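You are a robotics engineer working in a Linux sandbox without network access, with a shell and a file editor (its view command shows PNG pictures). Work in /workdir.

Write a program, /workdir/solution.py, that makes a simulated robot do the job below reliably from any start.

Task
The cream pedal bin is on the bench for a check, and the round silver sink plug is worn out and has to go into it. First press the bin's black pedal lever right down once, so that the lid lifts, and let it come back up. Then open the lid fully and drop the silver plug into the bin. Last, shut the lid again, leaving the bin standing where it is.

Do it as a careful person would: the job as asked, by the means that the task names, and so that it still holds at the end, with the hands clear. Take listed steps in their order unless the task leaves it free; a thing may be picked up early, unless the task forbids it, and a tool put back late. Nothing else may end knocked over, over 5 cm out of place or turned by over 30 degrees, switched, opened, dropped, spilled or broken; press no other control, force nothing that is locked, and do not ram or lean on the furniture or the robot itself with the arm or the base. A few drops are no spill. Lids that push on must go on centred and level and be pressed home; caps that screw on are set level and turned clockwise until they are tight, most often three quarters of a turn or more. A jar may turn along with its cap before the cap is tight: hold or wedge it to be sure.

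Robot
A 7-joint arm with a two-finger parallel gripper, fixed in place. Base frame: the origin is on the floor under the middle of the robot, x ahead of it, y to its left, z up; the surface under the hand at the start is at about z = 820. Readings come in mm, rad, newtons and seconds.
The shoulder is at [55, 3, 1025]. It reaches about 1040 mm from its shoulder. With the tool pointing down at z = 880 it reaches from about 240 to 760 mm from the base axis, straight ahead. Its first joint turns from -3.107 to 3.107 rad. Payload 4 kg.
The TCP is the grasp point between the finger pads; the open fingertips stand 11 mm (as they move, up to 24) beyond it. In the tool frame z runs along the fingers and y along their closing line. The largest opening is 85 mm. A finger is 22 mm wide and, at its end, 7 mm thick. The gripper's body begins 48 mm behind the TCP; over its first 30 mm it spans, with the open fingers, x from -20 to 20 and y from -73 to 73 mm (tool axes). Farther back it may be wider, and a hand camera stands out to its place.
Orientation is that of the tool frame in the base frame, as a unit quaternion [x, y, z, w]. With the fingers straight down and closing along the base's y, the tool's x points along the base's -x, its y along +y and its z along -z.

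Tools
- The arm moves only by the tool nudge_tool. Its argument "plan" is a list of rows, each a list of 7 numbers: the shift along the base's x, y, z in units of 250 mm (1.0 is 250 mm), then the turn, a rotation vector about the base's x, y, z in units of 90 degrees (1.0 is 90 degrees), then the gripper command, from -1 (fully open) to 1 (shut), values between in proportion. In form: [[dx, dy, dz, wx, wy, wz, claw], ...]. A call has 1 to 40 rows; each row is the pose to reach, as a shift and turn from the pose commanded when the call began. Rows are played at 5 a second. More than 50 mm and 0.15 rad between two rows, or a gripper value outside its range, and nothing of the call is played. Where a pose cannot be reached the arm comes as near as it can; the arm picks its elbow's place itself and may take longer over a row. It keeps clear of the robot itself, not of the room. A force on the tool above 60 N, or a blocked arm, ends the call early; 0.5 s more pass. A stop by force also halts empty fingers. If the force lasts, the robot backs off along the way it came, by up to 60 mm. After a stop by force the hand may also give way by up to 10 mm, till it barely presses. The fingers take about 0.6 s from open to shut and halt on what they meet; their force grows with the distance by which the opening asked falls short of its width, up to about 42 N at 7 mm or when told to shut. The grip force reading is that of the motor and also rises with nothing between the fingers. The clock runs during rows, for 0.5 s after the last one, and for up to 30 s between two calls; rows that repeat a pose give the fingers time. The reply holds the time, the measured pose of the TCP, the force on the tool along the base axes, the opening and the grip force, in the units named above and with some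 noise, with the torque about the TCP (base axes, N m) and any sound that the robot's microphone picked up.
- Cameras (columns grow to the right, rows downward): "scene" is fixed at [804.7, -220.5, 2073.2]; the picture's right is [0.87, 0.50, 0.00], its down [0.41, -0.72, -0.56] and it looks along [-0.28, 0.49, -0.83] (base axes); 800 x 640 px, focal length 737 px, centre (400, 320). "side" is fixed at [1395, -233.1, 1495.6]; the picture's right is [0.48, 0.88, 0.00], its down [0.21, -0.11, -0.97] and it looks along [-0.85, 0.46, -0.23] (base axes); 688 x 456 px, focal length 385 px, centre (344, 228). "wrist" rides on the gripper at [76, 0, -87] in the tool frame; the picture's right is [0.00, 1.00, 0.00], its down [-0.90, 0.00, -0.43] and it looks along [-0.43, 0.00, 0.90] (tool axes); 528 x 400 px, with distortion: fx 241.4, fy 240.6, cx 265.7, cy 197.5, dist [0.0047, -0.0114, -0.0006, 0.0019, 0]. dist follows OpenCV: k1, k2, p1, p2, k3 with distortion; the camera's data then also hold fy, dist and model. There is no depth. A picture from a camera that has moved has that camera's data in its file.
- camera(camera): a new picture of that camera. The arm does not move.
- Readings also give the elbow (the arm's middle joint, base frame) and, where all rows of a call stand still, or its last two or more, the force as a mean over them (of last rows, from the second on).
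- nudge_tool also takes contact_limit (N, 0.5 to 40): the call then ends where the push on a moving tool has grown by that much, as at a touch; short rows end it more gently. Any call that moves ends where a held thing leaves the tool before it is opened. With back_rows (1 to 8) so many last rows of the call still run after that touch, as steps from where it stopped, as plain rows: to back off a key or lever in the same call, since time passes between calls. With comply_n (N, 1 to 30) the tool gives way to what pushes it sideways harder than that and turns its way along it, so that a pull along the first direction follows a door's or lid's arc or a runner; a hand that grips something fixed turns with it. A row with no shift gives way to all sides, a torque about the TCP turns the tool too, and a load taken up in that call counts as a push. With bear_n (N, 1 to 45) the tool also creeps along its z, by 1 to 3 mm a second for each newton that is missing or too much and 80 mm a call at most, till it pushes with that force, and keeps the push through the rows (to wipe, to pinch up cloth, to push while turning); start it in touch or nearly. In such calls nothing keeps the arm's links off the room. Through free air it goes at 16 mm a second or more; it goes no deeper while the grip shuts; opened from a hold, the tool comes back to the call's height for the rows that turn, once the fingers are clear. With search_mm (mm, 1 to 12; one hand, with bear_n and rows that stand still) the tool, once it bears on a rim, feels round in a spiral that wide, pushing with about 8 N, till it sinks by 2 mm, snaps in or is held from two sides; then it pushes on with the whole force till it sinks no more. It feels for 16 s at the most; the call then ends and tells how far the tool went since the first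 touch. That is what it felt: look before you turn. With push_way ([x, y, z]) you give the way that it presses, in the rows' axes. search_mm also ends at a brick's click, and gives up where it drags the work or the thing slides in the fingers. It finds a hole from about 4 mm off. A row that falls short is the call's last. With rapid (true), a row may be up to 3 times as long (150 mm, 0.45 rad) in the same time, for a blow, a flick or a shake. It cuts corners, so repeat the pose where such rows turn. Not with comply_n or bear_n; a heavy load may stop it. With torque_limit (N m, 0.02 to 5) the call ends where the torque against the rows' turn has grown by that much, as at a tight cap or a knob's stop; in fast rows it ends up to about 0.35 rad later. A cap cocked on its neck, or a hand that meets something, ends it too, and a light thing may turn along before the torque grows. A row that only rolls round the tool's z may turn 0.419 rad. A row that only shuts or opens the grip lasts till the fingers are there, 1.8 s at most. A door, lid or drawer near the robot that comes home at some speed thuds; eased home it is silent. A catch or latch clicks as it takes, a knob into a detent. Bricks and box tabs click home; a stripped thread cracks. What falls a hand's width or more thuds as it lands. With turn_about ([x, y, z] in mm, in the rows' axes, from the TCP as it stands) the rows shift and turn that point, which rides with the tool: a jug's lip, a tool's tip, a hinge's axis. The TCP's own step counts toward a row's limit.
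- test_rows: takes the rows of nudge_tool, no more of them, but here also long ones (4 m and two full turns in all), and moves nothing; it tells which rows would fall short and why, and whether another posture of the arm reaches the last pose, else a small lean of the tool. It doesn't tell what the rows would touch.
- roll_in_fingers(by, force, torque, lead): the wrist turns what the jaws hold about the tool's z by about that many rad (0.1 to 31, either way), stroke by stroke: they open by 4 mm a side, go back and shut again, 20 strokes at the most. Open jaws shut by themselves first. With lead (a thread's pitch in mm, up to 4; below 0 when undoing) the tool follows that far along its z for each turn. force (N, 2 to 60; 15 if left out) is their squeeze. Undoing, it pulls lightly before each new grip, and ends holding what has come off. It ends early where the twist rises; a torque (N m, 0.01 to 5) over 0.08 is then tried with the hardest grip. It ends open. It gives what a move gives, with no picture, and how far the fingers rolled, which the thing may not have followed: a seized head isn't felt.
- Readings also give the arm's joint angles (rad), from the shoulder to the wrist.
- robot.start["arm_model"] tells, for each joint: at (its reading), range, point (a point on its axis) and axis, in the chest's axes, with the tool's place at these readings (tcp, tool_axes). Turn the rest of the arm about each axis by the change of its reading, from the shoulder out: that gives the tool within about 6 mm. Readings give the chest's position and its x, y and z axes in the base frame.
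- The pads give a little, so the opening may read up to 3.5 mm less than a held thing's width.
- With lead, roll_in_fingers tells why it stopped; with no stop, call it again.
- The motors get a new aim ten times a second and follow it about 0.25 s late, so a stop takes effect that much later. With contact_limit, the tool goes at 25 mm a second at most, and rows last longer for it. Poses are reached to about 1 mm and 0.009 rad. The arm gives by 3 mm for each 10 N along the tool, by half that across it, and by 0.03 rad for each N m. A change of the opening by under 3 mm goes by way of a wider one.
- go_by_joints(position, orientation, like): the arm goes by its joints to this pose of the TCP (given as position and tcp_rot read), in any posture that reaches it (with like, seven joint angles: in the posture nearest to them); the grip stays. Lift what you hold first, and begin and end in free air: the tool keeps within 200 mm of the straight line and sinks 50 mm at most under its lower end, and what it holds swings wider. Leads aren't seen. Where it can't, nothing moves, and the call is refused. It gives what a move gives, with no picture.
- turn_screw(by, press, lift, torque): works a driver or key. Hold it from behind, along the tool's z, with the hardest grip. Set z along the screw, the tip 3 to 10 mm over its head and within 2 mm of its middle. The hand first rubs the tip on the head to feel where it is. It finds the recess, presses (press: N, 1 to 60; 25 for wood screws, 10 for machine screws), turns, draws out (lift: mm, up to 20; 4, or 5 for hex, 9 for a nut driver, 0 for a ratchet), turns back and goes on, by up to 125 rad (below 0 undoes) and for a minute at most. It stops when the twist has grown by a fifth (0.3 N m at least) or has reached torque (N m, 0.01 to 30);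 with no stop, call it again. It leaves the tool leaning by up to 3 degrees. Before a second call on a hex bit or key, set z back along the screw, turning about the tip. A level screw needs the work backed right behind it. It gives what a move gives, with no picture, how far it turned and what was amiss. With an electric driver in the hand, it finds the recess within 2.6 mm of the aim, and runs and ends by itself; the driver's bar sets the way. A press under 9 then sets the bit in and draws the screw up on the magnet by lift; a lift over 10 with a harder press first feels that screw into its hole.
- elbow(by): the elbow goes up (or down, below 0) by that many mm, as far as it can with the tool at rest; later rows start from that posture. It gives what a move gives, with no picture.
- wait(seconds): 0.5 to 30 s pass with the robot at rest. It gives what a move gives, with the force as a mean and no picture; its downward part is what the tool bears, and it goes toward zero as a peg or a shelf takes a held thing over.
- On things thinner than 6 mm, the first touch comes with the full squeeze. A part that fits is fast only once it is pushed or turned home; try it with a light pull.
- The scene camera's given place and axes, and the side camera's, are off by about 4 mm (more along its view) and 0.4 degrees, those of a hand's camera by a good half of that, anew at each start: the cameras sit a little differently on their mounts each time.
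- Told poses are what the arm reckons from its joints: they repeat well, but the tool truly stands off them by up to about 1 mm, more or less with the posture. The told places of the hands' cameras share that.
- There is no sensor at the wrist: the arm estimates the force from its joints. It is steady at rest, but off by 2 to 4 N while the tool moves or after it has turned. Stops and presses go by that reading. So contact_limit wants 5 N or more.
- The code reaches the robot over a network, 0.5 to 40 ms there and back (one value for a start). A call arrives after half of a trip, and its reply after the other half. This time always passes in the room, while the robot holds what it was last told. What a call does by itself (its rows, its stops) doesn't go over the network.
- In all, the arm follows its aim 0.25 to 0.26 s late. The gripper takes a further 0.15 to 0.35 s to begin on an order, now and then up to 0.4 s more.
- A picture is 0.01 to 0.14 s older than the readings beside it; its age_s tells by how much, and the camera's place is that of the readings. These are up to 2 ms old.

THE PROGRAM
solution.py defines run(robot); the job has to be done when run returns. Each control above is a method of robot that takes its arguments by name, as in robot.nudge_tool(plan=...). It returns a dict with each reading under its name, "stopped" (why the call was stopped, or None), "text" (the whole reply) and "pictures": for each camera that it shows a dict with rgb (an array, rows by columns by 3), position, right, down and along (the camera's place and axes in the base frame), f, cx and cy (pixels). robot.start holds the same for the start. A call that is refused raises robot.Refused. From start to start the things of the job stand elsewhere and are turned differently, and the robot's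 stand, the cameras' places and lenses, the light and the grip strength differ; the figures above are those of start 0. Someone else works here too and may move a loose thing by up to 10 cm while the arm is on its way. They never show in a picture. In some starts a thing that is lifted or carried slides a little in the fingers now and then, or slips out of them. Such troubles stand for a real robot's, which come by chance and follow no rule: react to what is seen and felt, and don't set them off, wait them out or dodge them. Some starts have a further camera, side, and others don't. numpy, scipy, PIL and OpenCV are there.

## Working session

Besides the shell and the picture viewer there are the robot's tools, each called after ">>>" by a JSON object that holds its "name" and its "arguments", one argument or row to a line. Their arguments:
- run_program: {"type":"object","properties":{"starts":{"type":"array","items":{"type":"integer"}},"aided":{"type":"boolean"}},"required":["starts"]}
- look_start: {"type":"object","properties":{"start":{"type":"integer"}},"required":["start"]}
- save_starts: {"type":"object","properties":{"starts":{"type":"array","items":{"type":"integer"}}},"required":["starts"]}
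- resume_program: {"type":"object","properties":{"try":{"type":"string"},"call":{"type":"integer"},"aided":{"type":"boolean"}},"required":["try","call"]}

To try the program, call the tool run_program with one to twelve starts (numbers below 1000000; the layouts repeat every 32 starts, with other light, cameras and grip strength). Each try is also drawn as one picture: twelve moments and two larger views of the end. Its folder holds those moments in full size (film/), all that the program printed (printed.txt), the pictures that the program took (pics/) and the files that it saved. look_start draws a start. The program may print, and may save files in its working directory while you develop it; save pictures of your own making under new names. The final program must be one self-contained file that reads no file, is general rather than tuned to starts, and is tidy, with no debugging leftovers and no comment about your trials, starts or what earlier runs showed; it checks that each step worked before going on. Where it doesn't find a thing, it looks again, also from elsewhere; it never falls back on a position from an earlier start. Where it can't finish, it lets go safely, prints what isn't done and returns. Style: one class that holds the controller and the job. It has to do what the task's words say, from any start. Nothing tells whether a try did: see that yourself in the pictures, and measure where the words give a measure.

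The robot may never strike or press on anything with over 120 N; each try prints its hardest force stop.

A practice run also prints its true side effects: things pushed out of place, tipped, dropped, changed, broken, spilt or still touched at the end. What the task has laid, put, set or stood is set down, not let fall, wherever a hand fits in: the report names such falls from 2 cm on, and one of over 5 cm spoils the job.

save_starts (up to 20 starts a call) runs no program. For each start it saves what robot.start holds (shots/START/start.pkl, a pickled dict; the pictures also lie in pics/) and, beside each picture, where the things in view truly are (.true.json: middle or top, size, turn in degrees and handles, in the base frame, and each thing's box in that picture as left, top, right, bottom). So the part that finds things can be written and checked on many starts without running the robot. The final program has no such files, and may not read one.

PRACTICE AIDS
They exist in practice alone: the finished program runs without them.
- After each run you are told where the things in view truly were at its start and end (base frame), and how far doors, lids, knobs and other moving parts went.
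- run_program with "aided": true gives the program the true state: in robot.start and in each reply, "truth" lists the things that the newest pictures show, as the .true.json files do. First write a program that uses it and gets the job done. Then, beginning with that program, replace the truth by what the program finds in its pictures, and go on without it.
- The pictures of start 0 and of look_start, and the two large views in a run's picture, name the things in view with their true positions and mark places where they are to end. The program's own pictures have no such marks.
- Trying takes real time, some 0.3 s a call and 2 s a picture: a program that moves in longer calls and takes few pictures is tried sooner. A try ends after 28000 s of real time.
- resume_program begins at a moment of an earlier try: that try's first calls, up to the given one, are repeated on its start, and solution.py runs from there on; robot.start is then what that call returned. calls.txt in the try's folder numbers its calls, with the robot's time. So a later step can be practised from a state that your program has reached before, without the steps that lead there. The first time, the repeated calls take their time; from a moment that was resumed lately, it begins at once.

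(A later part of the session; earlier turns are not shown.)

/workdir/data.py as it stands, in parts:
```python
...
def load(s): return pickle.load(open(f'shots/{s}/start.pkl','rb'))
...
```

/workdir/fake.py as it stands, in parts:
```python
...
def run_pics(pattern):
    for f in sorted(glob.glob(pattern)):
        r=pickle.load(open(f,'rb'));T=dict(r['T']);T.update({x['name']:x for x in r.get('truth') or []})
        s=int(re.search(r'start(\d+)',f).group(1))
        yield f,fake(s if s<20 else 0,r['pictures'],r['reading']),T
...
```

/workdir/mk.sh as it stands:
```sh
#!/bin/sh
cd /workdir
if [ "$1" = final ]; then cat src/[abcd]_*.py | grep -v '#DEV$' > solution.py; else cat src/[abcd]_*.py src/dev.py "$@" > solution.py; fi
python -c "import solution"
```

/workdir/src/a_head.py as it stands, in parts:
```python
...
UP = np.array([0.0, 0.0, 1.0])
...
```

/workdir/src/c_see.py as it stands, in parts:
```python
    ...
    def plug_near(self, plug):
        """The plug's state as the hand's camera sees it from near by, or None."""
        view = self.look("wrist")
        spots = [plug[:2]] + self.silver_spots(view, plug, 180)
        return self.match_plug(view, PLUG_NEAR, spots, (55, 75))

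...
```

```bash
cd /workdir && cat src/c_see.py src/dev.py x_drop.py
```

```text
    # ---------------------------------------------------------------- matching models to pictures

    def look(self, camera):
        """A new, undistorted picture with its projection and the depth at which the arm hides it."""
        if camera == "wrist":
            self.grip(OPEN)
            self.note(self.robot.wait(seconds=0.5))
        picture = self.robot.camera(camera=camera)["pictures"][camera]
        focal, centre = picture["f"], np.array([picture["cx"], picture["cy"]]) - 0.5
        matrix = np.diag([focal, picture.get("fy", focal), 1.0])
        matrix[:2, 2] = centre
        rgb = np.ascontiguousarray(picture["rgb"])
        if "dist" in picture:
            rgb = cv2.undistort(rgb, matrix, np.array(picture["dist"]))
        axes = np.array([picture[name] for name in ("right", "down", "along")])
        eye = picture["position"] + (camera == "wrist") * self.mount_error @ axes
        free = np.zeros(rgb.shape[:2], np.float32)
        free[4:-4, 4:-4] = np.inf
        view = {"rgb": np.float32(rgb / rgb.mean(axis=(0, 1))), "eye": eye, "axes": axes,
                "lens": matrix @ np.column_stack([axes, -axes @ eye]), "focal": focal,
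                "free": free, "edges": {}, "on hand": camera == "wrist"}
        if view["on hand"]:
            for side in (1, -1):
                cv2.fillPoly(free, [np.int32(centre + focal * HAND_IN_VIEW * [side, 1])], 0)
        else:
            balls, radii = self.balls(self.joints())
            u, v, depth = self.project(view, balls)
            for i in np.argsort(-depth):
                if depth[i] > 100:
                    size = int(radii[i] * focal / depth[i])
                    cv2.circle(free, (int(u[i]), int(v[i])), size, float(depth[i]), -1)
        return view

    @staticmethod
    def project(view, points, frames=np.eye(4)):
        """Column, row and depth of points that are given in each of the frames."""
        lens = np.float32(view["lens"] @ frames)
        u, v, depth = np.moveaxis(lens[..., :3] @ np.float32(points.T) + lens[..., 3:], -2, 0)
        return u / np.maximum(depth, 1), v / np.maximum(depth, 1), depth

    def sample(self, view, layer, points, frames=np.eye(4)[None]):
        """The values of a picture layer at points in each frame, and which of them are in sight."""
        u, v, depth = self.project(view, points, frames)
        seen = (depth > 30) & (depth < cv2.remap(view["free"], u, v, cv2.INTER_NEAREST))
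        return cv2.remap(layer, u, v, cv2.INTER_LINEAR), seen

    @staticmethod
    def edges(view, tone, blur):
        """Edge vectors, of length 1 on the crest of any clear edge.

        Shiny things may be brighter or darker than the ground: their vectors' angles are doubled.
        """
        if (tone, blur) not in view["edges"]:
            layers = [cv2.GaussianBlur(view["rgb"] @ np.float32(mix), (0, 0), blur) * blur / 3
                      for mix in MIXES[tone]]
            slopes = np.array([cv2.Sobel(a, -1, 1, 0) + 1j * cv2.Sobel(a, -1, 0, 1) for a in layers])
            power = (abs(slopes) ** 2).sum(axis=0)
            field = (slopes * (slopes if tone == "shiny" else abs(slopes))).sum(axis=0)
            field /= np.sqrt(power * ndimage.maximum_filter(power, 4 * blur + 1)) + 0.07 ** 2
            view["edges"][tone, blur] = np.float32(np.dstack([field.real, field.imag]))
        return view["edges"][tone, blur]

    @staticmethod
    def outline(view, model, state):
        """For each part, the visible pieces of its outline: middles, inward angles, lengths."""
        frames, parts = model[0](state), model[1]
        inverses, eye = np.linalg.inv(frames), np.append(view["eye"], 1)
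        faces = [solid.equations @ inverses[frame] for solid, frame, _ in parts]
        for (solid, frame, tone), own in zip(parts, faces):
            facing = own @ eye > 0
            face, corner = np.nonzero(facing[:, None] & ~facing[solid.neighbors])
            a, b = (solid.points[solid.simplices[face, (corner + k) % 3]] for k in (1, 2))
            counts = np.ceil(np.linalg.norm(b - a, axis=1) / 13)
            edge, piece = np.nonzero(np.arange(30) < counts[:, None])
            pieces = ((b - a) / counts[:, None])[edge]
            middles = a[edge] + (piece[:, None] + 0.5) * pieces
            inward = np.cross(pieces, unit(middles - (inverses[frame] @ eye)[:3]))
            inward *= np.sign(dot(inward, solid.points.mean(axis=0) - middles))
            angles = bearing_of(inward @ np.linalg.inv((view["lens"] @ frames[frame])[:, :3]))
            placed = middles @ frames[frame][:, :3].T + frames[frame][:, 3]
            shows = np.ones(len(middles), bool)
            for other in faces:
                if other is not own:
                    start, end = other @ eye, placed @ other.T
                    cut = (start + 0.3) / (start - end + 1e-9)
                    shows &= (np.where(end < start, cut, 0).max(axis=1)
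                              > np.where(end > start, cut, 1).min(axis=1))
            if shows.any():
                yield frame, tone, middles[shows], angles[shows], np.linalg.norm(inward[shows], axis=1)

    def scan(self, view, model, state, step, counts):
        """The best match on a grid of states round this one, about step mm apart.

        counts tells how many steps to try each way: in x, y, distance, bearing and tilt.
        """
        outline, frames = list(self.outline(view, model, state)), model[0](state)
        rays = np.vstack([middles @ frames[k][:3, :3].T + frames[k][:3, 3] - view["eye"]
                          for k, _, middles, _, _ in outline] or [UP])
        near = np.percentile(np.linalg.norm(rays, axis=1), 20)
        blur = int(np.clip(round(0.7 * step * view["focal"] / near), 1, 8))
        radius = model[1][0][0].max_bound[0]
        strides = np.diag([1, 1, 0, 1 / radius, 0.6 / radius])
        strides[2, :3] = UP if view["on hand"] else 2 * unit(rays.mean(axis=0))
        grid = choices(*[range(-n, n + 1) for n in counts]).T[0]
        states = state + step * grid @ strides
        frames = model[0](states)
        matched, length = np.zeros((2, len(states)))
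        for frame, tone, middles, angles, lengths in outline:
            found, seen = self.sample(view, self.edges(view, tone, blur), middles, frames[frame])
            angles = np.float32(2 * angles if tone == "shiny" else angles)
            match = found[..., 0] * np.cos(angles) + found[..., 1] * np.sin(angles)
            aligned = match ** 2 / (found[..., 0] ** 2 + found[..., 1] ** 2 + 1e-6)
            matched += (np.maximum(match, 0) * aligned ** 2 * seen) @ lengths
            length += seen @ lengths
        evidence = matched - length * (0.2 + view["on hand"] * (states[:, 2] / 35) ** 2)
        best = np.argmax(evidence - 0.01 * abs(grid).sum(axis=1))
        return {"state": states[best], "evidence": evidence[best], "length": length[best],
                "share": matched[best] / (length[best] + 1)}

    def search(self, view, model, seeds, step, counts):
        """The best match round each seed, the strongest first."""
        matches = [self.scan(view, model, np.array(seed), step, counts) for seed in seeds]
        return sorted(matches, key=lambda match: -match["evidence"])

    def narrow(self, view, model, state, counts):
        for step in (4, 2, 1, 0.5):
            for _ in range(4):
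                match = self.scan(view, model, state, step, counts)
                if np.array_equal(match["state"], state):
                    break
                state = match["state"]
        return match

    # ---------------------------------------------------------------- seeing the bin

    def match_bin(self, view, places, span):
        """Fit the bin, with its lid as last seen, within span of one of the places."""
        seeds = [[*place, 0, bearing_of(self.shoulder[:2] - place) if self.bin is None
                  else self.bin[2], self.lid] for place in places]
        matches = []
        for match in self.search(view, BIN, seeds, 8, [span // 8, span // 8, 0, 0, 0])[:3]:
            turns = match["state"] + np.outer(np.radians(range(0, 360, 9)), [0, 0, 0, 1, 0])
            kept = self.scan(view, BIN, turns[0], 4, [2, 2, 1, 2, 0])
            match = self.search(view, BIN, turns, 4, [2, 2, 1, 2, 0])[0]
            if self.bin is not None and match["evidence"] < kept["evidence"] + 50:
                match = kept
            matches.append(self.narrow(view, BIN, match["state"], [2, 2, 2, 2, 0]))
        return max(matches, key=lambda match: match["evidence"])

    def find_bin(self):
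        """Find the bin from afar, and note the plug before the open lid can hide it."""
        grid = choices(range(-1000, 1001, 200), range(-1000, 1001, 200)).T[0]
        places = self.shoulder[:2] + grid[np.linalg.norm(grid, axis=1) < 1100]
        for view in self.views():
            match = self.match_bin(view, places, 104)
            print("find_bin", match)  #DEV
            if match["evidence"] > 350:
                place, bearing = match["state"][:3], match["state"][3]
                ray = place + HINGE_Z * UP - view["eye"]
                if not view["on hand"]:
                    place = place - ray * place[2] / ray[2]
                self.bin, self.sightings = np.append(place[:2], bearing), []
                self.plug = self.plug_afar(view)
                return
        raise RuntimeError("the bin is nowhere to be seen")

    def check_bin(self):
        """Measure the bin from near by.

        The bin stands on the bench and stays there, so the sightings from different poses
        also tell by how much the hand's camera sits off its told place.
        """
        view = self.look("wrist")
        match = self.match_bin(view, [self.bin[:2]], 40)
        print("check_bin", match)  #DEV
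        if match["evidence"] < 90 or match["share"] < 0.42:
            self.find_bin()
            return False
        place, bearing = match["state"][:3], match["state"][3]
        if np.linalg.norm(place[:2] - self.bin[:2]) > 12:
            self.sightings = []
        told = place - self.mount_error @ view["axes"]
        self.sightings = [0.7 * rows for rows in self.sightings]
        self.sightings.append(np.column_stack([np.eye(3, 2), -view["axes"].T, told]))
        rows = np.vstack(self.sightings + [0.4 * np.eye(3, 6, 2)])
        solution = np.linalg.lstsq(rows[:, :5], rows[:, 5], rcond=None)[0]
        self.bin, self.mount_error = np.append(solution[:2], bearing), solution[2:]
        return True

    def see_lid(self, cameras):
        """Read the lid's angle from the picture in which the lid stands out best."""
        readings = []
        for camera in cameras:
            view = self.look(camera)
            play = 1 if view["on hand"] else 6
            seeds = self.bin_state(np.radians(range(0, 97, 6)))
            matches = self.search(view, BIN, seeds, 4, [play, play, 1, 0, 2])
            match = self.narrow(view, BIN, matches[0]["state"], [1, 1, 1, 1, 3])
            lead = matches[0]["evidence"] - matches[len(matches) // 2]["evidence"]
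            print("see_lid", camera, round(lead), match)  #DEV
            if match["share"] > 0.42 and lead > 40:
                readings.append((lead, match["state"][4]))
        if readings:
            angle = max(readings)[1]
            self.lid = 0.0 if angle < np.radians(3) else LID_STOP if angle > np.pi / 2 else angle
        return bool(readings)

    def check_lid(self, cameras):
        if not self.see_lid(cameras):
            self.stand_back()
            if not self.see_lid(["wrist"] + self.fixed_cameras):
                raise RuntimeError("the lid cannot be seen")

    # ---------------------------------------------------------------- seeing the plug

    def silveriness(self, view, places):
        """For each light grey place, the share of the ground round it that is the bench's green."""
        ring = level(np.linspace(0, 2 * np.pi, 16, endpoint=False))
        colours, seen = self.sample(view, np.log(view["rgb"] + 0.05),
                                    np.vstack([20 * ring, 48 * ring]), pose(places, UP, level(0.0)))
        shows = seen[:, :16].mean(axis=1) > 0.4
        colours[..., ::2] -= colours[..., 1:2]
        colours[~seen & shows[:, None]] = np.nan
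        disc = np.nanmedian(colours[:, :16], axis=1)
        return shows * within(disc, SILVER) * within(colours[:, 16:] - disc[:, None], GREENER).mean(1)

    def silver_spots(self, view, centre, span):
        """The most silvery places within span of centre."""
        steps = np.arange(-span, span + 1, 12)
        grid = choices(steps, steps, [0]).T[0]
        places = grid[np.linalg.norm(grid, axis=1) <= span] + [*centre[:2], BENCH + 8]
        scores, spots = self.silveriness(view, places), []
        while scores.max() > 0.35 and len(spots) < 30:
            spots.append(places[np.argmax(scores), :2])
            scores[abs(places[:, :2] - spots[-1]).max(axis=1) < 40] = 0
        return spots

    def match_plug(self, view, model, spots, least):
        """The plug's state near one of the spots, or None.

        least is the evidence that is asked of an upright and of an overturned plug.
        """
        def faces_camera(state):
            disc = plug_frames(np.array(state))[0]
            return abs(disc[:3, 2] @ unit(disc[:3, 3] - view["eye"])) > 0.4

        best, found = 0, None
        for turns, rests in enumerate(([(0, 0)], OVERTURNED)):
            seeds = filter(faces_camera, ([*spot, 0, *rest] for spot in spots for rest in rests))
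            for match in self.search(view, model, seeds, 3, [12, 12, 0, 0, 0])[:8]:
                match = self.narrow(view, model, match["state"], [1, 1, 0, turns, turns])
                state, evidence = match["state"], match["evidence"]
                silver = self.silveriness(view, plug_frames(state[None])[0][:, :3, 3])[0] > 0.35
                plausible = evidence > least[turns] and silver and faces_camera(state)
                if plausible and evidence - 20 * turns > best:
                    best, found = evidence - 20 * turns, state
                    print("match_plug", match, silver)  #DEV
        self.best = best  #DEV
        return found

    def plug_afar(self, view):
        spots = self.silver_spots(view, self.shoulder, 1020)
        return self.match_plug(view, PLUG_AFAR, spots, (36, 56))

    def plug_near(self, plug):
        """The plug's state as the hand's camera sees it from near by, or None."""
        view = self.look("wrist")
        spots = [plug[:2]] + self.silver_spots(view, plug, 180)
        return self.match_plug(view, PLUG_NEAR, spots, (55, 75))

    def plug_shows_in_bin(self):
        """Whether something bright of the plug's size lies on the bin's black floor."""
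        view = self.look("wrist")
        grid = choices(range(-110, 111, 4), range(-110, 111, 4), [0]).T[0]
        floor = grid[np.linalg.norm(grid, axis=1) < 110] + [*self.bin[:2], BENCH + 35]
        rays = view["eye"] - floor
        mouth = floor + rays * (HINGE_Z - floor[:, 2:]) / rays[:, 2:]
        colours, seen = self.sample(view, view["rgb"], floor)
        seen &= np.linalg.norm(mouth[:, :2] - self.bin[:2], axis=1) < BIN_RADIUS - 15
        grey = colours[seen].mean(axis=1)
        print("inside", len(grey), len(grey) and [np.percentile(grey, [30, 85, 92, 98]), (grey > 2 * np.percentile(grey, 30) + 0.25).sum() * 16])  #DEV
        return len(grey) > 0 and 16 * (grey > 2 * np.percentile(grey, 30) + 0.25).sum() > 2000

    # ---------------------------------------------------------------- looking round

    def go_to_lookout(self, bearing, radius, tilt):
        """Raise the hand at about this radius from the robot, tilted outwards by so many degrees."""
        out, height, lean, turn = choices([0, -80, 80, -160], [1250, 1330, 1410, 1490],
                                          [0, -0.25, 0.25], [0, -0.25, 0.25])
        spots = self.shoulder * [1, 1, 0] + (radius + out) * level(bearing + turn[:, 0]) + height * UP
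        paths = leaning(spots[:, None], 0, np.radians(tilt) + lean, bearing + turn + np.pi, 0)
        costs = abs(out) / 100 + height / 300 + 3 * abs(lean) + 3 * abs(turn)
        self.grip(OPEN)
        return self.begin(paths, costs[:, 0], self.lid, fingers=True) is not None

    def stand_back(self):
        self.go_to_lookout(bearing_of(self.bin[:2] - self.shoulder[:2]), 420, 75)

    def views(self):
        """Views of the bench: first from where the arm is, then from rounds of lookouts."""
        yield from map(self.look, ["scene", "wrist"] + self.fixed_cameras[1:])
        for radius, tilt, bearings in ((460, 32, (0, 50, -50, -100, 100)), (560, 55, (70, 0, -70)),
                                       (700, 35, (-100, -60, -20, 20, 60, 100))):
            for bearing in np.radians(bearings):
                if self.go_to_lookout(bearing, radius, tilt):
                    yield from map(self.look, ["wrist", "scene"])

import pickle as _pk, builtins as _b, time as _t
np.set_printoptions(suppress=True,precision=2,linewidth=200)
def _f(x):
    if isinstance(x,dict) and 'evidence' in x: return 'ev %.0f len %.0f share %.2f %s'%(x['evidence'],x['length'],x['share'],np.round(x['state']*[1,1,1,57.296,57.296],1).tolist())
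    return x
def print(*a):
    with open('log.txt','a') as f: _b.print(*map(_f,a),file=f)
    if str(a[0]).startswith(('Done','Not done','Stopped')): _b.print(*a,'cpu',round(_t.process_time()))
_note=PedalBinJob.note
def note(self,r):
    _note(self,r);T={x['name']:x for x in r.get('truth') or []};self.T.update(T)
    print('  ',r['time'],r['position'],'F',r.get('mean force',r['ft_force']),'w',r['width'],'q',np.round(r['joint angles'],2).tolist(),('STOP '+r['stopped'][:120]) if r['stopped'] else '',r.get('heard',''),[(v.get('now',v['centre'])) for k,v in T.items() if k in('pedal bin lid','pedal bin','plug')] or '', [l for l in r['text'].split('\n') if 'short' in l] or '')
PedalBinJob.note=note;PedalBinJob.T={}
class _Spy:
    def __init__(s,robot): s._r=robot;s.n=0
    def __getattr__(s,k): return getattr(s._r,k)
    def camera(s,camera):
        r=s._r.camera(camera=camera);s.n+=1;j=s.job
        import sys;tag=sys._getframe(2).f_code.co_name
        _pk.dump(dict(r,reading={k:v for k,v in j.reading.items() if k!='pictures'},T=dict(j.T),bin=j.bin,lid=j.lid,mount=j.mount_error),open(f'p{s.n:02d}_{camera}_{tag}.pkl','wb'));print('pic',s.n,camera,tag);return r
def run(robot):
    _pk.dump(dict(robot.start),open('start.pkl','wb'))
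    spy=_Spy(robot);spy.job=PedalBinJob(spy);spy.job.run()
_carry=PedalBinJob.carry_plug
def carry(self):
    self.drops=getattr(self,'drops',0)+1
    if self.drops>1: return _carry(self)
    turn=np.radians(choices([0,-30,30,-60,60,-90,90]))[0];p=np.r_[self.aim[:2,3],BENCH+110]
    P=leaning(p,0,np.radians(93),bearing_of(self.shoulder-p)+turn,0)
    print('DROP',self.begin(P,0*turn[:,0],self.lid));self.grip(OPEN);self.note(self.robot.wait(seconds=2))
    self.move(shifted(self.aim,80*UP))
PedalBinJob.carry_plug=carry
PedalBinJob.press_pedal=lambda self:None
PedalBinJob.shut_lid=lambda self:None
```

```bash
cd /workdir && cat lg.sh; ls runs/017_start67 | head -60; sed -n '/DROP/,$p' runs/017_start67/log.txt | cut -c1-220 | head -90
```

```text
#!/bin/sh
sed 's/q \[[^]]*\]//' $1/log.txt | cut -c1-200 | grep -v "^   .* w [0-9.]* *\(\[.*\)\?$" | grep -v "^pic"
calls.txt
film
film.png
log.txt
p01_scene_views.pkl
p02_wrist_check_bin.pkl
p03_wrist_see_lid.pkl
p04_scene_see_lid.pkl
p05_wrist_plug_near.pkl
p06_wrist_plug_near.pkl
p07_scene_views.pkl
p08_wrist_views.pkl
p09_side_views.pkl
p10_wrist_views.pkl
p11_wrist_plug_near.pkl
p12_wrist_plug_near.pkl
p13_scene_views.pkl
p14_wrist_views.pkl
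p15_wrist_plug_near.pkl
p16_wrist_plug_near.pkl
p17_scene_views.pkl
p18_wrist_views.pkl
p19_wrist_plug_near.pkl
p20_wrist_plug_near.pkl
p21_scene_views.pkl
p22_wrist_views.pkl
p23_wrist_plug_near.pkl
p24_wrist_plug_near.pkl
p25_scene_views.pkl
p26_wrist_views.pkl
p27_wrist_plug_near.pkl
p28_wrist_plug_near.pkl
p29_scene_views.pkl
p30_wrist_views.pkl
p31_wrist_plug_near.pkl
p32_wrist_plug_near.pkl
p33_scene_views.pkl
p34_wrist_views.pkl
p35_wrist_plug_near.pkl
p36_wrist_plug_near.pkl
pics
printed.txt
solution.py
start.pkl
DROP 5
   75.5 [454.4, 156.9, 929.6] F [-1.19, 0.26, -2.19] w 85.1 q [1.51, 1.37, 0.91, 1.55, 0.47, 1.4, -2.23]   [94.0, [395.0, -1.0, 837.0], [802.0, -180.0, 992.0]] 
   78.0 [454.4, 156.9, 929.6] F [-1.12, 0.47, -1.94] w 85.1 q [1.51, 1.37, 0.91, 1.55, 0.47, 1.4, -2.23]   [94.0, [395.0, -1.0, 837.0], [802.0, -180.0, 992.0]] 
   79.5 [454.5, 156.5, 1010.0] F [-2.39, 0.19, -0.51] w 85.1 q [1.54, 1.22, 0.99, 1.59, 0.56, 1.42, -2.14]   [94.0, [395.0, -1.0, 837.0], [802.0, -180.0, 992.0]] 
pic 7 scene views
   82.2 [454.6, 156.6, 1009.8] F [-2.64, 0.23, -0.75] w 85.1 q [1.54, 1.22, 0.99, 1.59, 0.56, 1.42, -2.14]   [94.0, [395.0, -1.0, 837.0], [802.0, -180.0, 992.0]] 
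pic 8 wrist views
pic 9 side views
route [ 35.2  35.2 171.8   4.1]
   89.0 [469.4, 116.6, 1069.1] F [-0.9, -0.5, -1.6] w 85.1 q [1.46, 0.96, 1.32, 1.47, 0.17, 1.44, -1.3]   [94.0, [395.0, -1.0, 837.0], [802.0, -180.0, 992.0]] 
   92.5 [491.5, 72.4, 1138.3] F [-1.1, 0.0, -0.8] w 85.1 q [1.4, 0.69, 1.7, 1.42, -0.26, 1.45, -0.35]   [94.0, [395.0, -1.0, 837.0], [802.0, -180.0, 992.0]] 
   95.9 [519.5, -0.3, 1249.7] F [0.1, 0.4, -1.3] w 85.1 q [1.33, 0.44, 2.09, 1.41, -0.74, 1.48, 0.61]   [94.0, [395.0, -1.0, 837.0], [802.0, -180.0, 992.0]] 
   97.0 [519.7, -0.1, 1249.6] F [0.15, 0.31, -1.09] w 85.1 q [1.33, 0.44, 2.09, 1.41, -0.74, 1.48, 0.61]   [94.0, [395.0, -1.0, 837.0], [802.0, -180.0, 992.0]] 
pic 10 wrist views
match_plug ev 58 len 181 share 0.52 [390.4, -3.5, 0.0, 73.3, 137.5] True
route [159.   35.   35.    3.6]
   101.9 [504.2, -3.1, 1154.5] F [-0.2, -0.2, 0.5] w 85.1 q [0.98, 0.24, 1.44, 1.49, -0.5, 1.42, 0.75]   [94.0, [395.0, -1.0, 837.0], [802.0, -180.0, 992.0]] 
   104.5 [459.9, -6.2, 1106.5] F [-1.2, 0.1, -1.2] w 85.1 q [0.48, 0.05, 0.73, 1.67, -0.29, 1.27, 1.01]   [94.0, [395.0, -1.0, 837.0], [802.0, -180.0, 992.0]] 
   107.0 [390.5, -4.0, 978.3] F [-1.1, -0.1, -0.3] w 85.1 q [-0.01, 0.13, 0.0, 1.95, -0.0, 1.06, 1.23]   [94.0, [395.0, -1.0, 837.0], [802.0, -180.0, 992.0]] 
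choice 50 [0.97 1.04]
   108.0 [390.6, -3.9, 978.6] F [-1.29, -0.16, -0.52] w 85.1 q [-0.01, 0.13, 0.0, 1.95, -0.0, 1.06, 1.23]   [94.0, [395.0, -1.0, 837.0], [802.0, -180.0, 992.0]] 
pic 11 wrist plug_near
match_plug ev 113 len 328 share 0.54 [391.9, -4.0, 0.0, 72.4, 139.5] True
   110.8 [391.5, -3.5, 887.7] F [-1.53, -0.19, -1.07] w 85.1 q [-0.02, 0.28, 0.0, 2.11, -0.0, 0.74, 1.22]   [94.0, [395.0, -1.0, 837.0], [802.0, -180.0, 992.0]] 
   111.9 [391.6, -3.6, 887.9] F [-1.56, -0.25, -0.38] w 85.1 q [-0.02, 0.28, 0.0, 2.11, -0.0, 0.74, 1.22]   [94.0, [395.0, -1.0, 837.0], [802.0, -180.0, 992.0]] 
pic 12 wrist plug_near
   114.7 [391.3, -4.3, 978.1] F [-1.57, -0.73, -0.36] w 85.1 q [-0.02, 0.13, -0.0, 1.95, 0.0, 1.06, 1.22]   [94.0, [395.0, -1.0, 837.0], [802.0, -180.0, 992.0]] 
pic 13 scene views
   117.2 [391.3, -4.3, 977.9] F [-1.32, -0.19, -1.11] w 85.1 q [-0.02, 0.14, -0.0, 1.95, 0.0, 1.06, 1.22]   [94.0, [395.0, -1.0, 837.0], [802.0, -180.0, 992.0]] 
pic 14 wrist views
match_plug ev 79 len 188 share 0.62 [391.4, -7.0, 0.0, 75.8, 139.5] True
route [34.9 34.9 35.   1.8]
   120.4 [405.7, 26.6, 1060.0] F [-1.7, -1.1, -1.7] w 85.1 q [0.02, -0.12, -0.05, 1.97, 0.0, 0.98, 1.19]   [94.0, [395.0, -1.0, 837.0], [802.0, -180.0, 992.0]] 
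   121.8 [398.4, 4.4, 1062.3] F [-1.5, -1.2, -1.4] w 85.1 q [0.11, -0.12, 0.05, 1.96, 0.07, 1.02, 1.39]   [94.0, [395.0, -1.0, 837.0], [802.0, -180.0, 992.0]] 
   123.2 [391.7, -7.0, 978.1] F [-1.4, -0.4, 1.0] w 85.1 q [-0.04, 0.14, -0.02, 1.94, 0.0, 1.06, 1.39]   [94.0, [395.0, -1.0, 837.0], [802.0, -180.0, 992.0]] 
choice 52 [0.71 0.74]
   124.2 [391.6, -7.1, 978.5] F [-1.23, -0.15, 1.02] w 85.1 q [-0.04, 0.14, -0.01, 1.95, 0.0, 1.06, 1.39]   [94.0, [395.0, -1.0, 837.0], [802.0, -180.0, 992.0]] 
pic 15 wrist plug_near
match_plug ev 87 len 329 share 0.46 [391.4, -5.0, 0.0, 77.5, 143.1] True
match_plug ev 94 len 327 share 0.49 [391.9, -6.0, 0.0, 82.3, 141.0] True
   127.1 [392.1, -6.4, 888.1] F [-1.07, -0.91, -0.81] w 85.1 q [-0.04, 0.29, -0.02, 2.11, 0.01, 0.74, 1.38]   [94.0, [395.0, -1.0, 837.0], [802.0, -180.0, 992.0]] 
   128.1 [392.2, -6.4, 888.3] F [-1.3, -0.8, -0.3] w 85.1 q [-0.04, 0.29, -0.02, 2.11, 0.01, 0.74, 1.38]   [94.0, [395.0, -1.0, 837.0], [802.0, -180.0, 992.0]] 
pic 16 wrist plug_near
   130.4 [391.4, -6.1, 978.0] F [-1.66, -0.13, 0.47] w 85.1 q [-0.04, 0.14, -0.03, 1.95, 0.01, 1.06, 1.39]   [94.0, [395.0, -1.0, 837.0], [802.0, -180.0, 992.0]] 
pic 17 scene views
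   133.0 [391.3, -6.0, 977.8] F [-1.63, -0.14, -0.24] w 85.1 q [-0.04, 0.14, -0.03, 1.95, 0.01, 1.06, 1.39]   [94.0, [395.0, -1.0, 837.0], [802.0, -180.0, 992.0]] 
pic 18 wrist views
match_plug ev 81 len 189 share 0.63 [392.4, -7.0, 0.0, 76.6, 140.0] True
match_plug ev 82 len 187 share 0.63 [392.4, -7.0, 0.0, 76.9, 140.0] True
route [34.9 34.9 35.   1.6]
   136.4 [379.1, 11.4, 1054.1] F [-0.4, -0.7, -0.6] w 85.1 q [0.13, -0.14, 0.03, 2.0, 0.08, 1.04, 1.43]   [94.0, [395.0, -1.0, 837.0], [802.0, -180.0, 992.0]] 
   137.3 [376.7, 6.2, 1056.8] F [0.0, -0.4, -0.2] w 85.1 q [0.12, -0.15, 0.04, 1.99, 0.08, 1.05, 1.44]   [94.0, [395.0, -1.0, 837.0], [802.0, -180.0, 992.0]] 
   138.7 [392.5, -7.1, 978.1] F [-1.2, 0.0, -0.2] w 85.1 q [-0.02, 0.14, 0.0, 1.95, 0.0, 1.06, 1.4]   [94.0, [395.0, -1.0, 837.0], [802.0, -180.0, 992.0]] 
choice 52 [0.66 0.7 ]
   139.8 [392.4, -7.1, 978.2] F [-1.29, -0.13, 0.08] w 85.1 q [-0.02, 0.14, 0.0, 1.95, 0.0, 1.05, 1.4]   [94.0, [395.0, -1.0, 837.0], [802.0, -180.0, 992.0]] 
pic 19 wrist plug_near
match_plug ev 91 len 327 share 0.48 [391.4, -5.5, 0.0, 81.7, 141.0] True
   142.6 [390.8, -5.7, 888.2] F [-0.74, -0.16, -1.86] w 85.1 q [-0.03, 0.28, -0.0, 2.11, -0.0, 0.74, 1.4]   [94.0, [395.0, -1.0, 837.0], [802.0, -180.0, 992.0]] 
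   143.6 [390.9, -5.6, 888.4] F [-0.71, 0.04, -1.29] w 85.1 q [-0.03, 0.28, -0.0, 2.11, -0.0, 0.74, 1.4]   [94.0, [395.0, -1.0, 837.0], [802.0, -180.0, 992.0]] 
pic 20 wrist plug_near
   145.9 [391.1, -5.6, 978.1] F [-1.54, -0.65, -0.17] w 85.1 q [-0.03, 0.14, -0.01, 1.95, -0.0, 1.06, 1.4]   [94.0, [395.0, -1.0, 837.0], [802.0, -180.0, 992.0]] 
pic 21 scene views
   148.5 [391.1, -5.6, 977.9] F [-1.34, -0.49, -0.61] w 85.1 q [-0.03, 0.14, -0.01, 1.95, -0.0, 1.06, 1.4]   [94.0, [395.0, -1.0, 837.0], [802.0, -180.0, 992.0]] 
pic 22 wrist views
match_plug ev 77 len 187 share 0.61 [391.9, -7.0, 0.0, 76.6, 140.0] True
route [34.9 34.9 35.   1.6]
   151.7 [387.3, 13.7, 1053.0] F [-1.6, 1.1, -1.5] w 85.1 q [0.04, -0.1, -0.08, 1.96, 0.11, 1.05, 1.35]   [94.0, [395.0, -1.0, 837.0], [802.0, -180.0, 992.0]] 
   152.6 [389.8, -11.4, 1059.3] F [-1.9, 0.2, -0.7] w 85.1 q [0.01, -0.12, -0.03, 1.96, 0.09, 1.05, 1.4]   [94.0, [395.0, -1.0, 837.0], [802.0, -180.0, 992.0]] 
   154.0 [392.3, -6.9, 977.6] F [-0.4, -0.1, 0.2] w 85.1 q [-0.02, 0.14, 0.0, 1.94, -0.0, 1.06, 1.4]   [94.0, [395.0, -1.0, 837.0], [802.0, -180.0, 992.0]] 
choice 52 [0.67 0.71]
   155.0 [392.2, -7.0, 978.0] F [-0.9, 0.09, 0.26] w 85.1 q [-0.02, 0.14, 0.0, 1.94, -0.0, 1.06, 1.4]   [94.0, [395.0, -1.0, 837.0], [802.0, -180.0, 992.0]] 
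pic 23 wrist plug_near
match_plug ev 90 len 328 share 0.47 [391.9, -5.5, 0.0, 83.4, 141.5] True
match_plug ev 91 len 328 share 0.47 [391.9, -5.5, 0.0, 82.8, 141.5] True
   158.0 [392.0, -5.4, 888.1] F [-0.42, 0.3, -0.25] w 85.1 q [-0.02, 0.29, -0.0, 2.11, 0.0, 0.75, 1.4]   [94.0, [395.0, -1.0, 837.0], [802.0, -180.0, 992.0]] 
   159.0 [392.1, -5.4, 888.2] F [-0.59, 0.36, 0.23] w 85.1 q [-0.02, 0.29, -0.0, 2.11, 0.0, 0.75, 1.4]   [94.0, [395.0, -1.0, 837.0], [802.0, -180.0, 992.0]] 
pic 24 wrist plug_near
   161.3 [391.9, -5.5, 977.9] F [-0.22, -0.42, -0.1] w 85.1 q [-0.03, 0.14, -0.01, 1.94, 0.0, 1.06, 1.4]   [94.0, [395.0, -1.0, 837.0], [802.0, -180.0, 992.0]] 
pic 25 scene views
   163.8 [391.8, -5.5, 977.7] F [-0.2, -0.46, -0.71] w 85.1 q [-0.03, 0.14, -0.01, 1.94, 0.0, 1.06, 1.4]   [94.0, [395.0, -1.0, 837.0], [802.0, -180.0, 992.0]] 
pic 26 wrist views
match_plug ev 81 len 189 share 0.63 [391.9, -7.5, 0.0, 76.6, 139.5] True
match_plug ev 82 len 189 share 0.63 [391.9, -7.5, 0.0, 76.0, 139.5] True
route [34.7 34.7 35.   1.6]
   167.0 [392.7, 13.9, 1053.5] F [-0.9, 0.1, -1.3] w 85.1 q [0.04, -0.09, -0.08, 1.95, 0.1, 1.05, 1.36]   [94.0, [395.0, -1.0, 837.0], [802.0, -180.0, 992.0]] 
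   167.9 [385.7, -3.2, 1058.6] F [-1.2, -0.6, -0.8] w 85.1 q [0.02, -0.12, -0.04, 1.96, 0.09, 1.06, 1.4]   [94.0, [395.0, -1.0, 837.0], [802.0, -180.0, 992.0]] 
   169.3 [392.4, -7.5, 977.4] F [-2.0, 0.9, -0.2] w 85.1 q [-0.02, 0.14, 0.01, 1.95, 0.0, 1.06, 1.39]   [94.0, [395.0, -1.0, 837.0], [802.0, -180.0, 992.0]] 
choice 52 [0.68 0.72]
   170.3 [392.4, -7.4, 977.8] F [-2.11, 0.75, -0.29] w 85.1 q [-0.02, 0.14, 0.01, 1.95, 0.0, 1.05, 1.39]   [94.0, [395.0, -1.0, 837.0], [802.0, -180.0, 992.0]] 
pic 27 wrist plug_near
```

```bash
cd /workdir && cat t16.py t18.py; sed -n '/DROP/,$p' runs/017_start68/log.txt | sed 's/q \[[^]]*\]//' | cut -c1-170 | head -40; python t16.py 'runs/017_start67/p1[1256]*near.pkl' 'runs/017_start68/p1*near.pkl'
```

```text
from fake import *
ims=[]
for pat in sys.argv[1:]:
  for f,j,T in run_pics(pat):
    v=j.look('wrist');ims.append(np.uint8(np.clip(v['rgb'][...,::-1]*110,0,255)))
while len(ims)%3: ims.append(0*ims[0])
cv2.imwrite('v/a.png',np.vstack([np.hstack(ims[i:i+3]) for i in range(0,len(ims),3)]))
from fake import *
o=[];fp=[]
for f in sorted(glob.glob('runs/01[126]*/p*plug_near.pkl')):
    n=int(f.split('/p')[1].split('_')[0])
    L=open(f.rsplit('/',1)[0]+'/log.txt').read().split('pic %d wrist plug_near\n'%n)[1].split('\n')[0]
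    if not L.startswith('match_plug ev'): continue
    p=np.array(eval(L[L.index('['):L.index(']')+1]))
    _,j,T=next(run_pics(f));j.mount_error=pickle.load(open(f,'rb')).get('mount',0*UP);v=j.look('wrist')
    r=j.plug_near(p+[9,-8,0,0,0]);o.append(None if r is None else (round(j.best),round(np.linalg.norm(r[:2]-p[:2])),round(np.degrees(r[4]))))
    j.match_plug(v,PLUG_NEAR,[s for s in j.silver_spots(v,p,300) if np.linalg.norm(s-p[:2])>90],(0,0));fp.append(round(j.best))
print(o,fp)
DROP 4
   106.9 [453.7, 252.9, 929.7] F [-1.67, 1.93, -1.82] w 85.1    [94.0, [569.0, 423.0, 837.0], [792.0, 55.0, 992.0]] 
   109.4 [453.7, 252.9, 929.7] F [-1.68, 1.89, -1.39] w 85.1    [94.0, [569.0, 423.0, 837.0], [792.0, 55.0, 992.0]] 
   111.0 [453.5, 252.9, 1010.0] F [-1.66, 2.02, -0.63] w 85.1    [94.0, [569.0, 423.0, 837.0], [792.0, 55.0, 992.0]] 
pic 13 scene views
match_plug ev 63 len 192 share 0.52 [563.1, 431.9, 0.0, 5.1, 137.5] True
route [37.1 35.  35.   5.8]
   116.9 [606.9, 385.5, 1068.3] F [-1.6, 1.9, -2.3] w 85.1    [94.0, [569.0, 423.0, 837.0], [792.0, 55.0, 992.0]] 
   120.4 [607.5, 391.1, 1087.5] F [-2.1, 1.8, -0.7] w 85.1    [94.0, [569.0, 423.0, 837.0], [792.0, 55.0, 992.0]] 
   124.2 [562.8, 432.3, 978.2] F [-0.9, 0.5, 0.2] w 85.1    [94.0, [569.0, 423.0, 837.0], [792.0, 55.0, 992.0]] 
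choice 28 [0.97 1.01]
   125.2 [563.0, 432.1, 978.2] F [-0.77, 0.69, 0.45] w 85.1    [94.0, [569.0, 423.0, 837.0], [792.0, 55.0, 992.0]] 
pic 14 wrist plug_near
match_plug ev 95 len 327 share 0.49 [565.1, 423.9, 0.0, 5.9, 140.5] True
match_plug ev 95 len 325 share 0.49 [565.1, 423.9, 0.0, 5.7, 140.5] True
   128.0 [564.4, 423.6, 887.9] F [-0.56, 0.52, -0.94] w 85.1    [94.0, [569.0, 423.0, 837.0], [792.0, 55.0, 992.0]] 
   129.0 [564.4, 423.5, 888.1] F [-1.23, 0.4, -0.56] w 85.1    [94.0, [569.0, 423.0, 837.0], [792.0, 55.0, 992.0]] 
pic 15 wrist plug_near
   131.4 [564.9, 424.1, 978.4] F [-2.64, -0.57, -0.47] w 85.1    [94.0, [569.0, 423.0, 837.0], [792.0, 55.0, 992.0]] 
pic 16 scene views
match_plug ev 61 len 192 share 0.51 [563.1, 431.9, 0.0, 5.1, 137.5] True
route [35.6 35.  35.   1.2]
   135.2 [537.1, 407.3, 1065.0] F [-1.4, 0.6, -0.1] w 85.1    [94.0, [569.0, 423.0, 837.0], [792.0, 55.0, 992.0]] 
   136.2 [543.5, 397.7, 1075.5] F [-1.7, -0.8, -1.0] w 85.1    [94.0, [569.0, 423.0, 837.0], [792.0, 55.0, 992.0]] 
   137.4 [563.6, 431.5, 977.9] F [-1.5, -0.3, -0.1] w 85.1    [94.0, [569.0, 423.0, 837.0], [792.0, 55.0, 992.0]] 
choice 28 [0.64 0.69]
   138.5 [563.1, 431.6, 978.4] F [-1.96, -0.91, -0.41] w 85.1    [94.0, [569.0, 423.0, 837.0], [792.0, 55.0, 992.0]] 
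pic 17 wrist plug_near
match_plug ev 78 len 330 share 0.44 [564.1, 423.9, 0.0, 9.9, 142.0] True
   141.4 [564.2, 423.9, 888.1] F [-0.35, 0.51, -0.58] w 85.1    [94.0, [569.0, 423.0, 837.0], [792.0, 55.0, 992.0]] 
   142.4 [564.2, 423.9, 888.3] F [-0.55, 0.46, -0.05] w 85.1    [94.0, [569.0, 423.0, 837.0], [792.0, 55.0, 992.0]] 
pic 18 wrist plug_near
   144.7 [564.2, 423.6, 978.4] F [-2.37, -0.49, 0.26] w 85.1    [94.0, [569.0, 423.0, 837.0], [792.0, 55.0, 992.0]] 
pic 19 scene views
match_plug ev 64 len 193 share 0.53 [563.1, 432.9, 0.0, 6.7, 137.5] True
route [36.2 35.  35.   1.2]
   148.2 [578.8, 369.4, 1087.5] F [-1.5, 0.2, 0.1] w 85.1    [94.0, [569.0, 423.0, 837.0], [792.0, 55.0, 992.0]] 
   149.1 [574.3, 368.5, 1085.7] F [-2.3, 0.0, -1.0] w 85.1    [94.0, [569.0, 423.0, 837.0], [792.0, 55.0, 992.0]] 
   150.3 [562.7, 433.4, 978.1] F [-1.1, 0.5, -1.5] w 85.1    [94.0, [569.0, 423.0, 837.0], [792.0, 55.0, 992.0]] 
choice 30 [0.62 0.74]
```

View /workdir/v/a.png

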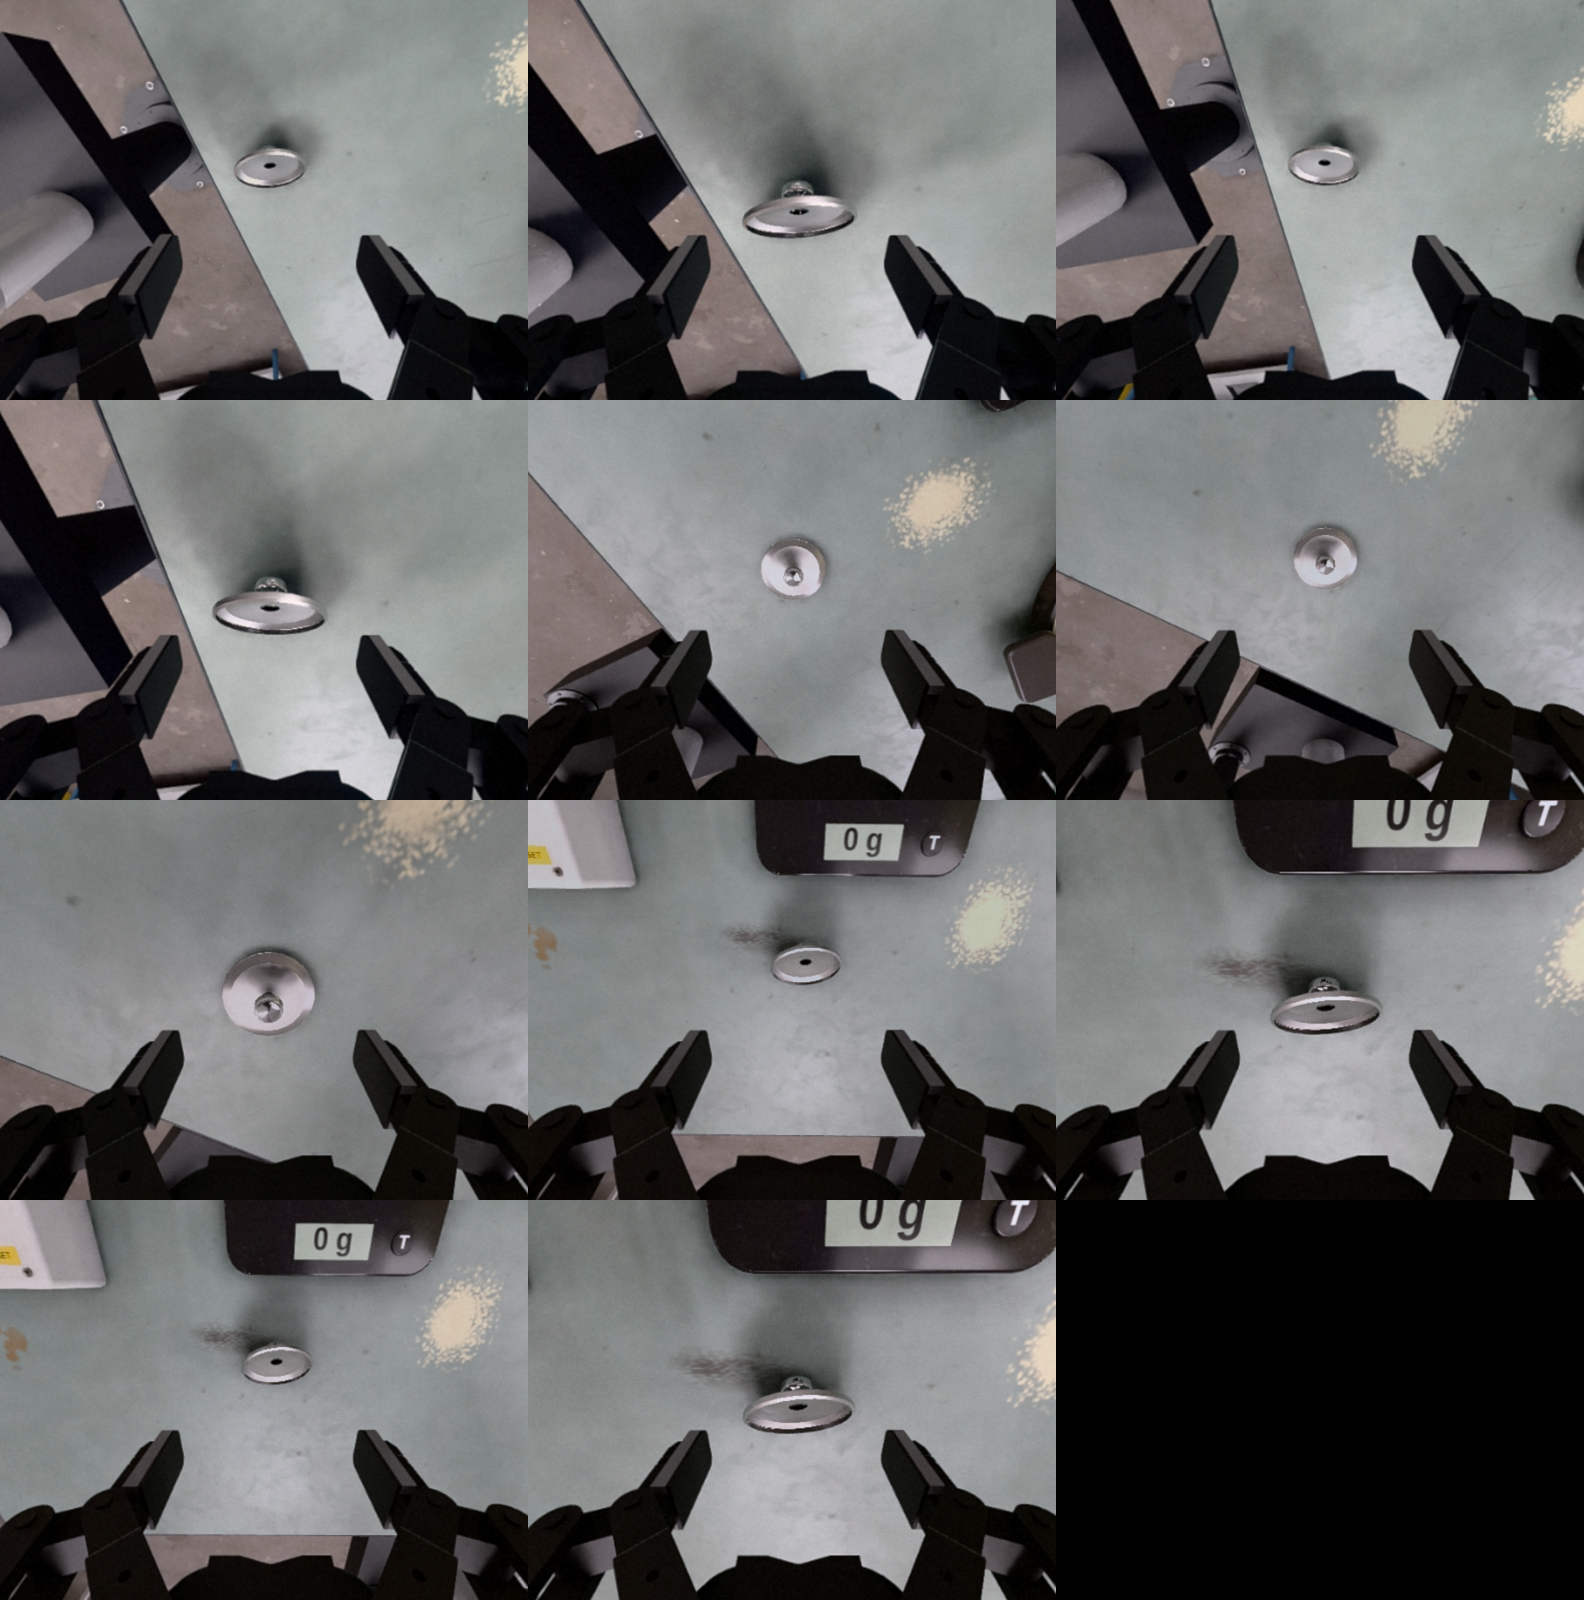

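```bash
cd /workdir && cat ed.py fake.py; cat > t19.py <<'E'
from fake import *
for pat,p in (('runs/017_start67/p[123]*near.pkl',[391.9,-5,0,0,0]),('runs/017_start68/p[23]*near.pkl',[564.5,423.9,0,0,0])):
  for f,j,T in list(run_pics(pat))[:6]:
    j.mount_error=pickle.load(open(f,'rb')).get('mount',0*UP)
    j.best=0
    r=j.plug_near(np.array(p,float)); sys.stdout.write('%s %s %s\n'%(f,round(j.best),None if r is None else np.round(r*[1,1,1,57.3,57.3],1)))
E
cp -r src src_v13
sed -i 's/view\["eye"\])) > 0.4$/view["eye"])) > 0.15/' src/c_see.py; sh mk.sh; time python t19.py
```

```text
import re
def sub(path,old,new,n=1):
    s=open(path).read();assert s.count(old)>=1,old;assert n==0 or s.count(old)==n,(s.count(old),old);open(path,'w').write(s.replace(old,new))
def method(path,name,text):
    s=open(path).read();m=re.search(r'(    @staticmethod\n)?    def %s\('%name,s);assert m,name
    e=re.search(r'\n(    (def |@|# ---)|\ndef |\Z)',s[m.end():]);j=m.end()+e.start()+1
    open(path,'w').write(s[:m.start()]+(text.strip('\n')+'\n\n' if text else '')+s[j:])
"""offline: feed saved pictures to the job"""
import types,data,glob,pickle,re,numpy as np,cv2,time,sys
exec(''.join(open(f'src/{n}.py').read() for n in('a_head','b_arm','c_see','d_job')))
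np.set_printoptions(suppress=True,precision=1,linewidth=200)
import builtins
def print(*a):
    if not(a and str(a[0]) in("match_plug","find_bin","check_bin","see_lid","route","inside")): builtins.print(*a)
def fake(s,pictures=None,reading=None,side=True):
    st=data.load(s)
    if not side: st['pictures'].pop('side')
    r=types.SimpleNamespace(start=st);j=PedalBinJob(r);j.reading=reading or st
    r.pictures=pictures or st['pictures']
    r.camera=lambda camera:{'pictures':r.pictures};r.wait=lambda seconds:j.reading
    return j
def true_state(T):
    l=T['pedal bin lid'];p=T['pedal']
    f=np.array(l['handles'][0])-l['pivot'] if l['now']<5 else 0
    f=f+np.array(p['handles'][0])-p['pivot']
    return np.array([*T['pedal bin']['centre'][:2],0,np.arctan2(f[1],f[0]),np.radians(l['now'])])
def run_pics(pattern):
    for f in sorted(glob.glob(pattern)):
        r=pickle.load(open(f,'rb'));T=dict(r['T']);T.update({x['name']:x for x in r.get('truth') or []})
        s=int(re.search(r'start(\d+)',f).group(1))
        yield f,fake(s if s<20 else 0,r['pictures'],r['reading']),T
def err(a,b):
    d=a-b;d[3:]=np.degrees((d[3:]+np.pi)%(2*np.pi)-np.pi);return d
def show(m): return 'ev %4.0f len %4.0f share %.2f'%(m['evidence'],m['length'],m['share'])
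def draw(j,view,model,state,k=1,im=None):
    if im is None: im=cv2.resize(np.uint8(np.clip(view['rgb'][...,::-1]*125,0,255)),None,fx=k,fy=k,interpolation=cv2.INTER_CUBIC)
    fr=model[0](state)
    for frame,tone,mid,ang,l in j.outline(view,model,state):
        for u,v,d,a in zip(*j.project(view,mid,fr[frame]),ang):
            c=(np.array([u,v])+.5)*k-.5;t=np.array([-np.sin(a),np.cos(a)])*2
            if d>30 and abs(c).max()<1e4: cv2.line(im,tuple(np.int32((c-t)*16)),tuple(np.int32((c+t)*16)),(255,0,0) if tone=='cream' else(0,0,255),1,cv2.LINE_AA,4)
    return im
runs/017_start67/p11_wrist_plug_near.pkl 92 [391.9  -4.    0.   71.8 139.5]
runs/017_start67/p12_wrist_plug_near.pkl 61 [390.9  -6.    0.   76.6 142.6]
runs/017_start67/p15_wrist_plug_near.pkl 74 [391.9  -6.    0.   82.3 141. ]
runs/017_start67/p16_wrist_plug_near.pkl 71 [390.9  -6.5   0.   77.5 142.6]
runs/017_start67/p19_wrist_plug_near.pkl 71 [391.4  -5.5   0.   81.7 141. ]
runs/017_start67/p20_wrist_plug_near.pkl 70 [390.4  -6.    0.   78.3 142.1]
runs/017_start68/p20_wrist_plug_near.pkl 75 [564.5 423.9   0.    5.1 141. ]
runs/017_start68/p21_wrist_plug_near.pkl 71 [563.  423.4   0.    6.5 139.5]
runs/017_start68/p23_wrist_plug_near.pkl 93 [567.  423.4   0.    2.5 136.5]
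runs/017_start68/p24_wrist_plug_near.pkl 59 [565.  424.4   0.    5.7 142.1]
runs/017_start68/p26_wrist_plug_near.pkl 74 [565.  423.4   0.    5.7 141. ]
runs/017_start68/p27_wrist_plug_near.pkl 75 [563.5 422.9   0.    5.9 139.5]
real	0m12.080s
user	0m12.046s
sys	0m0.241s
```

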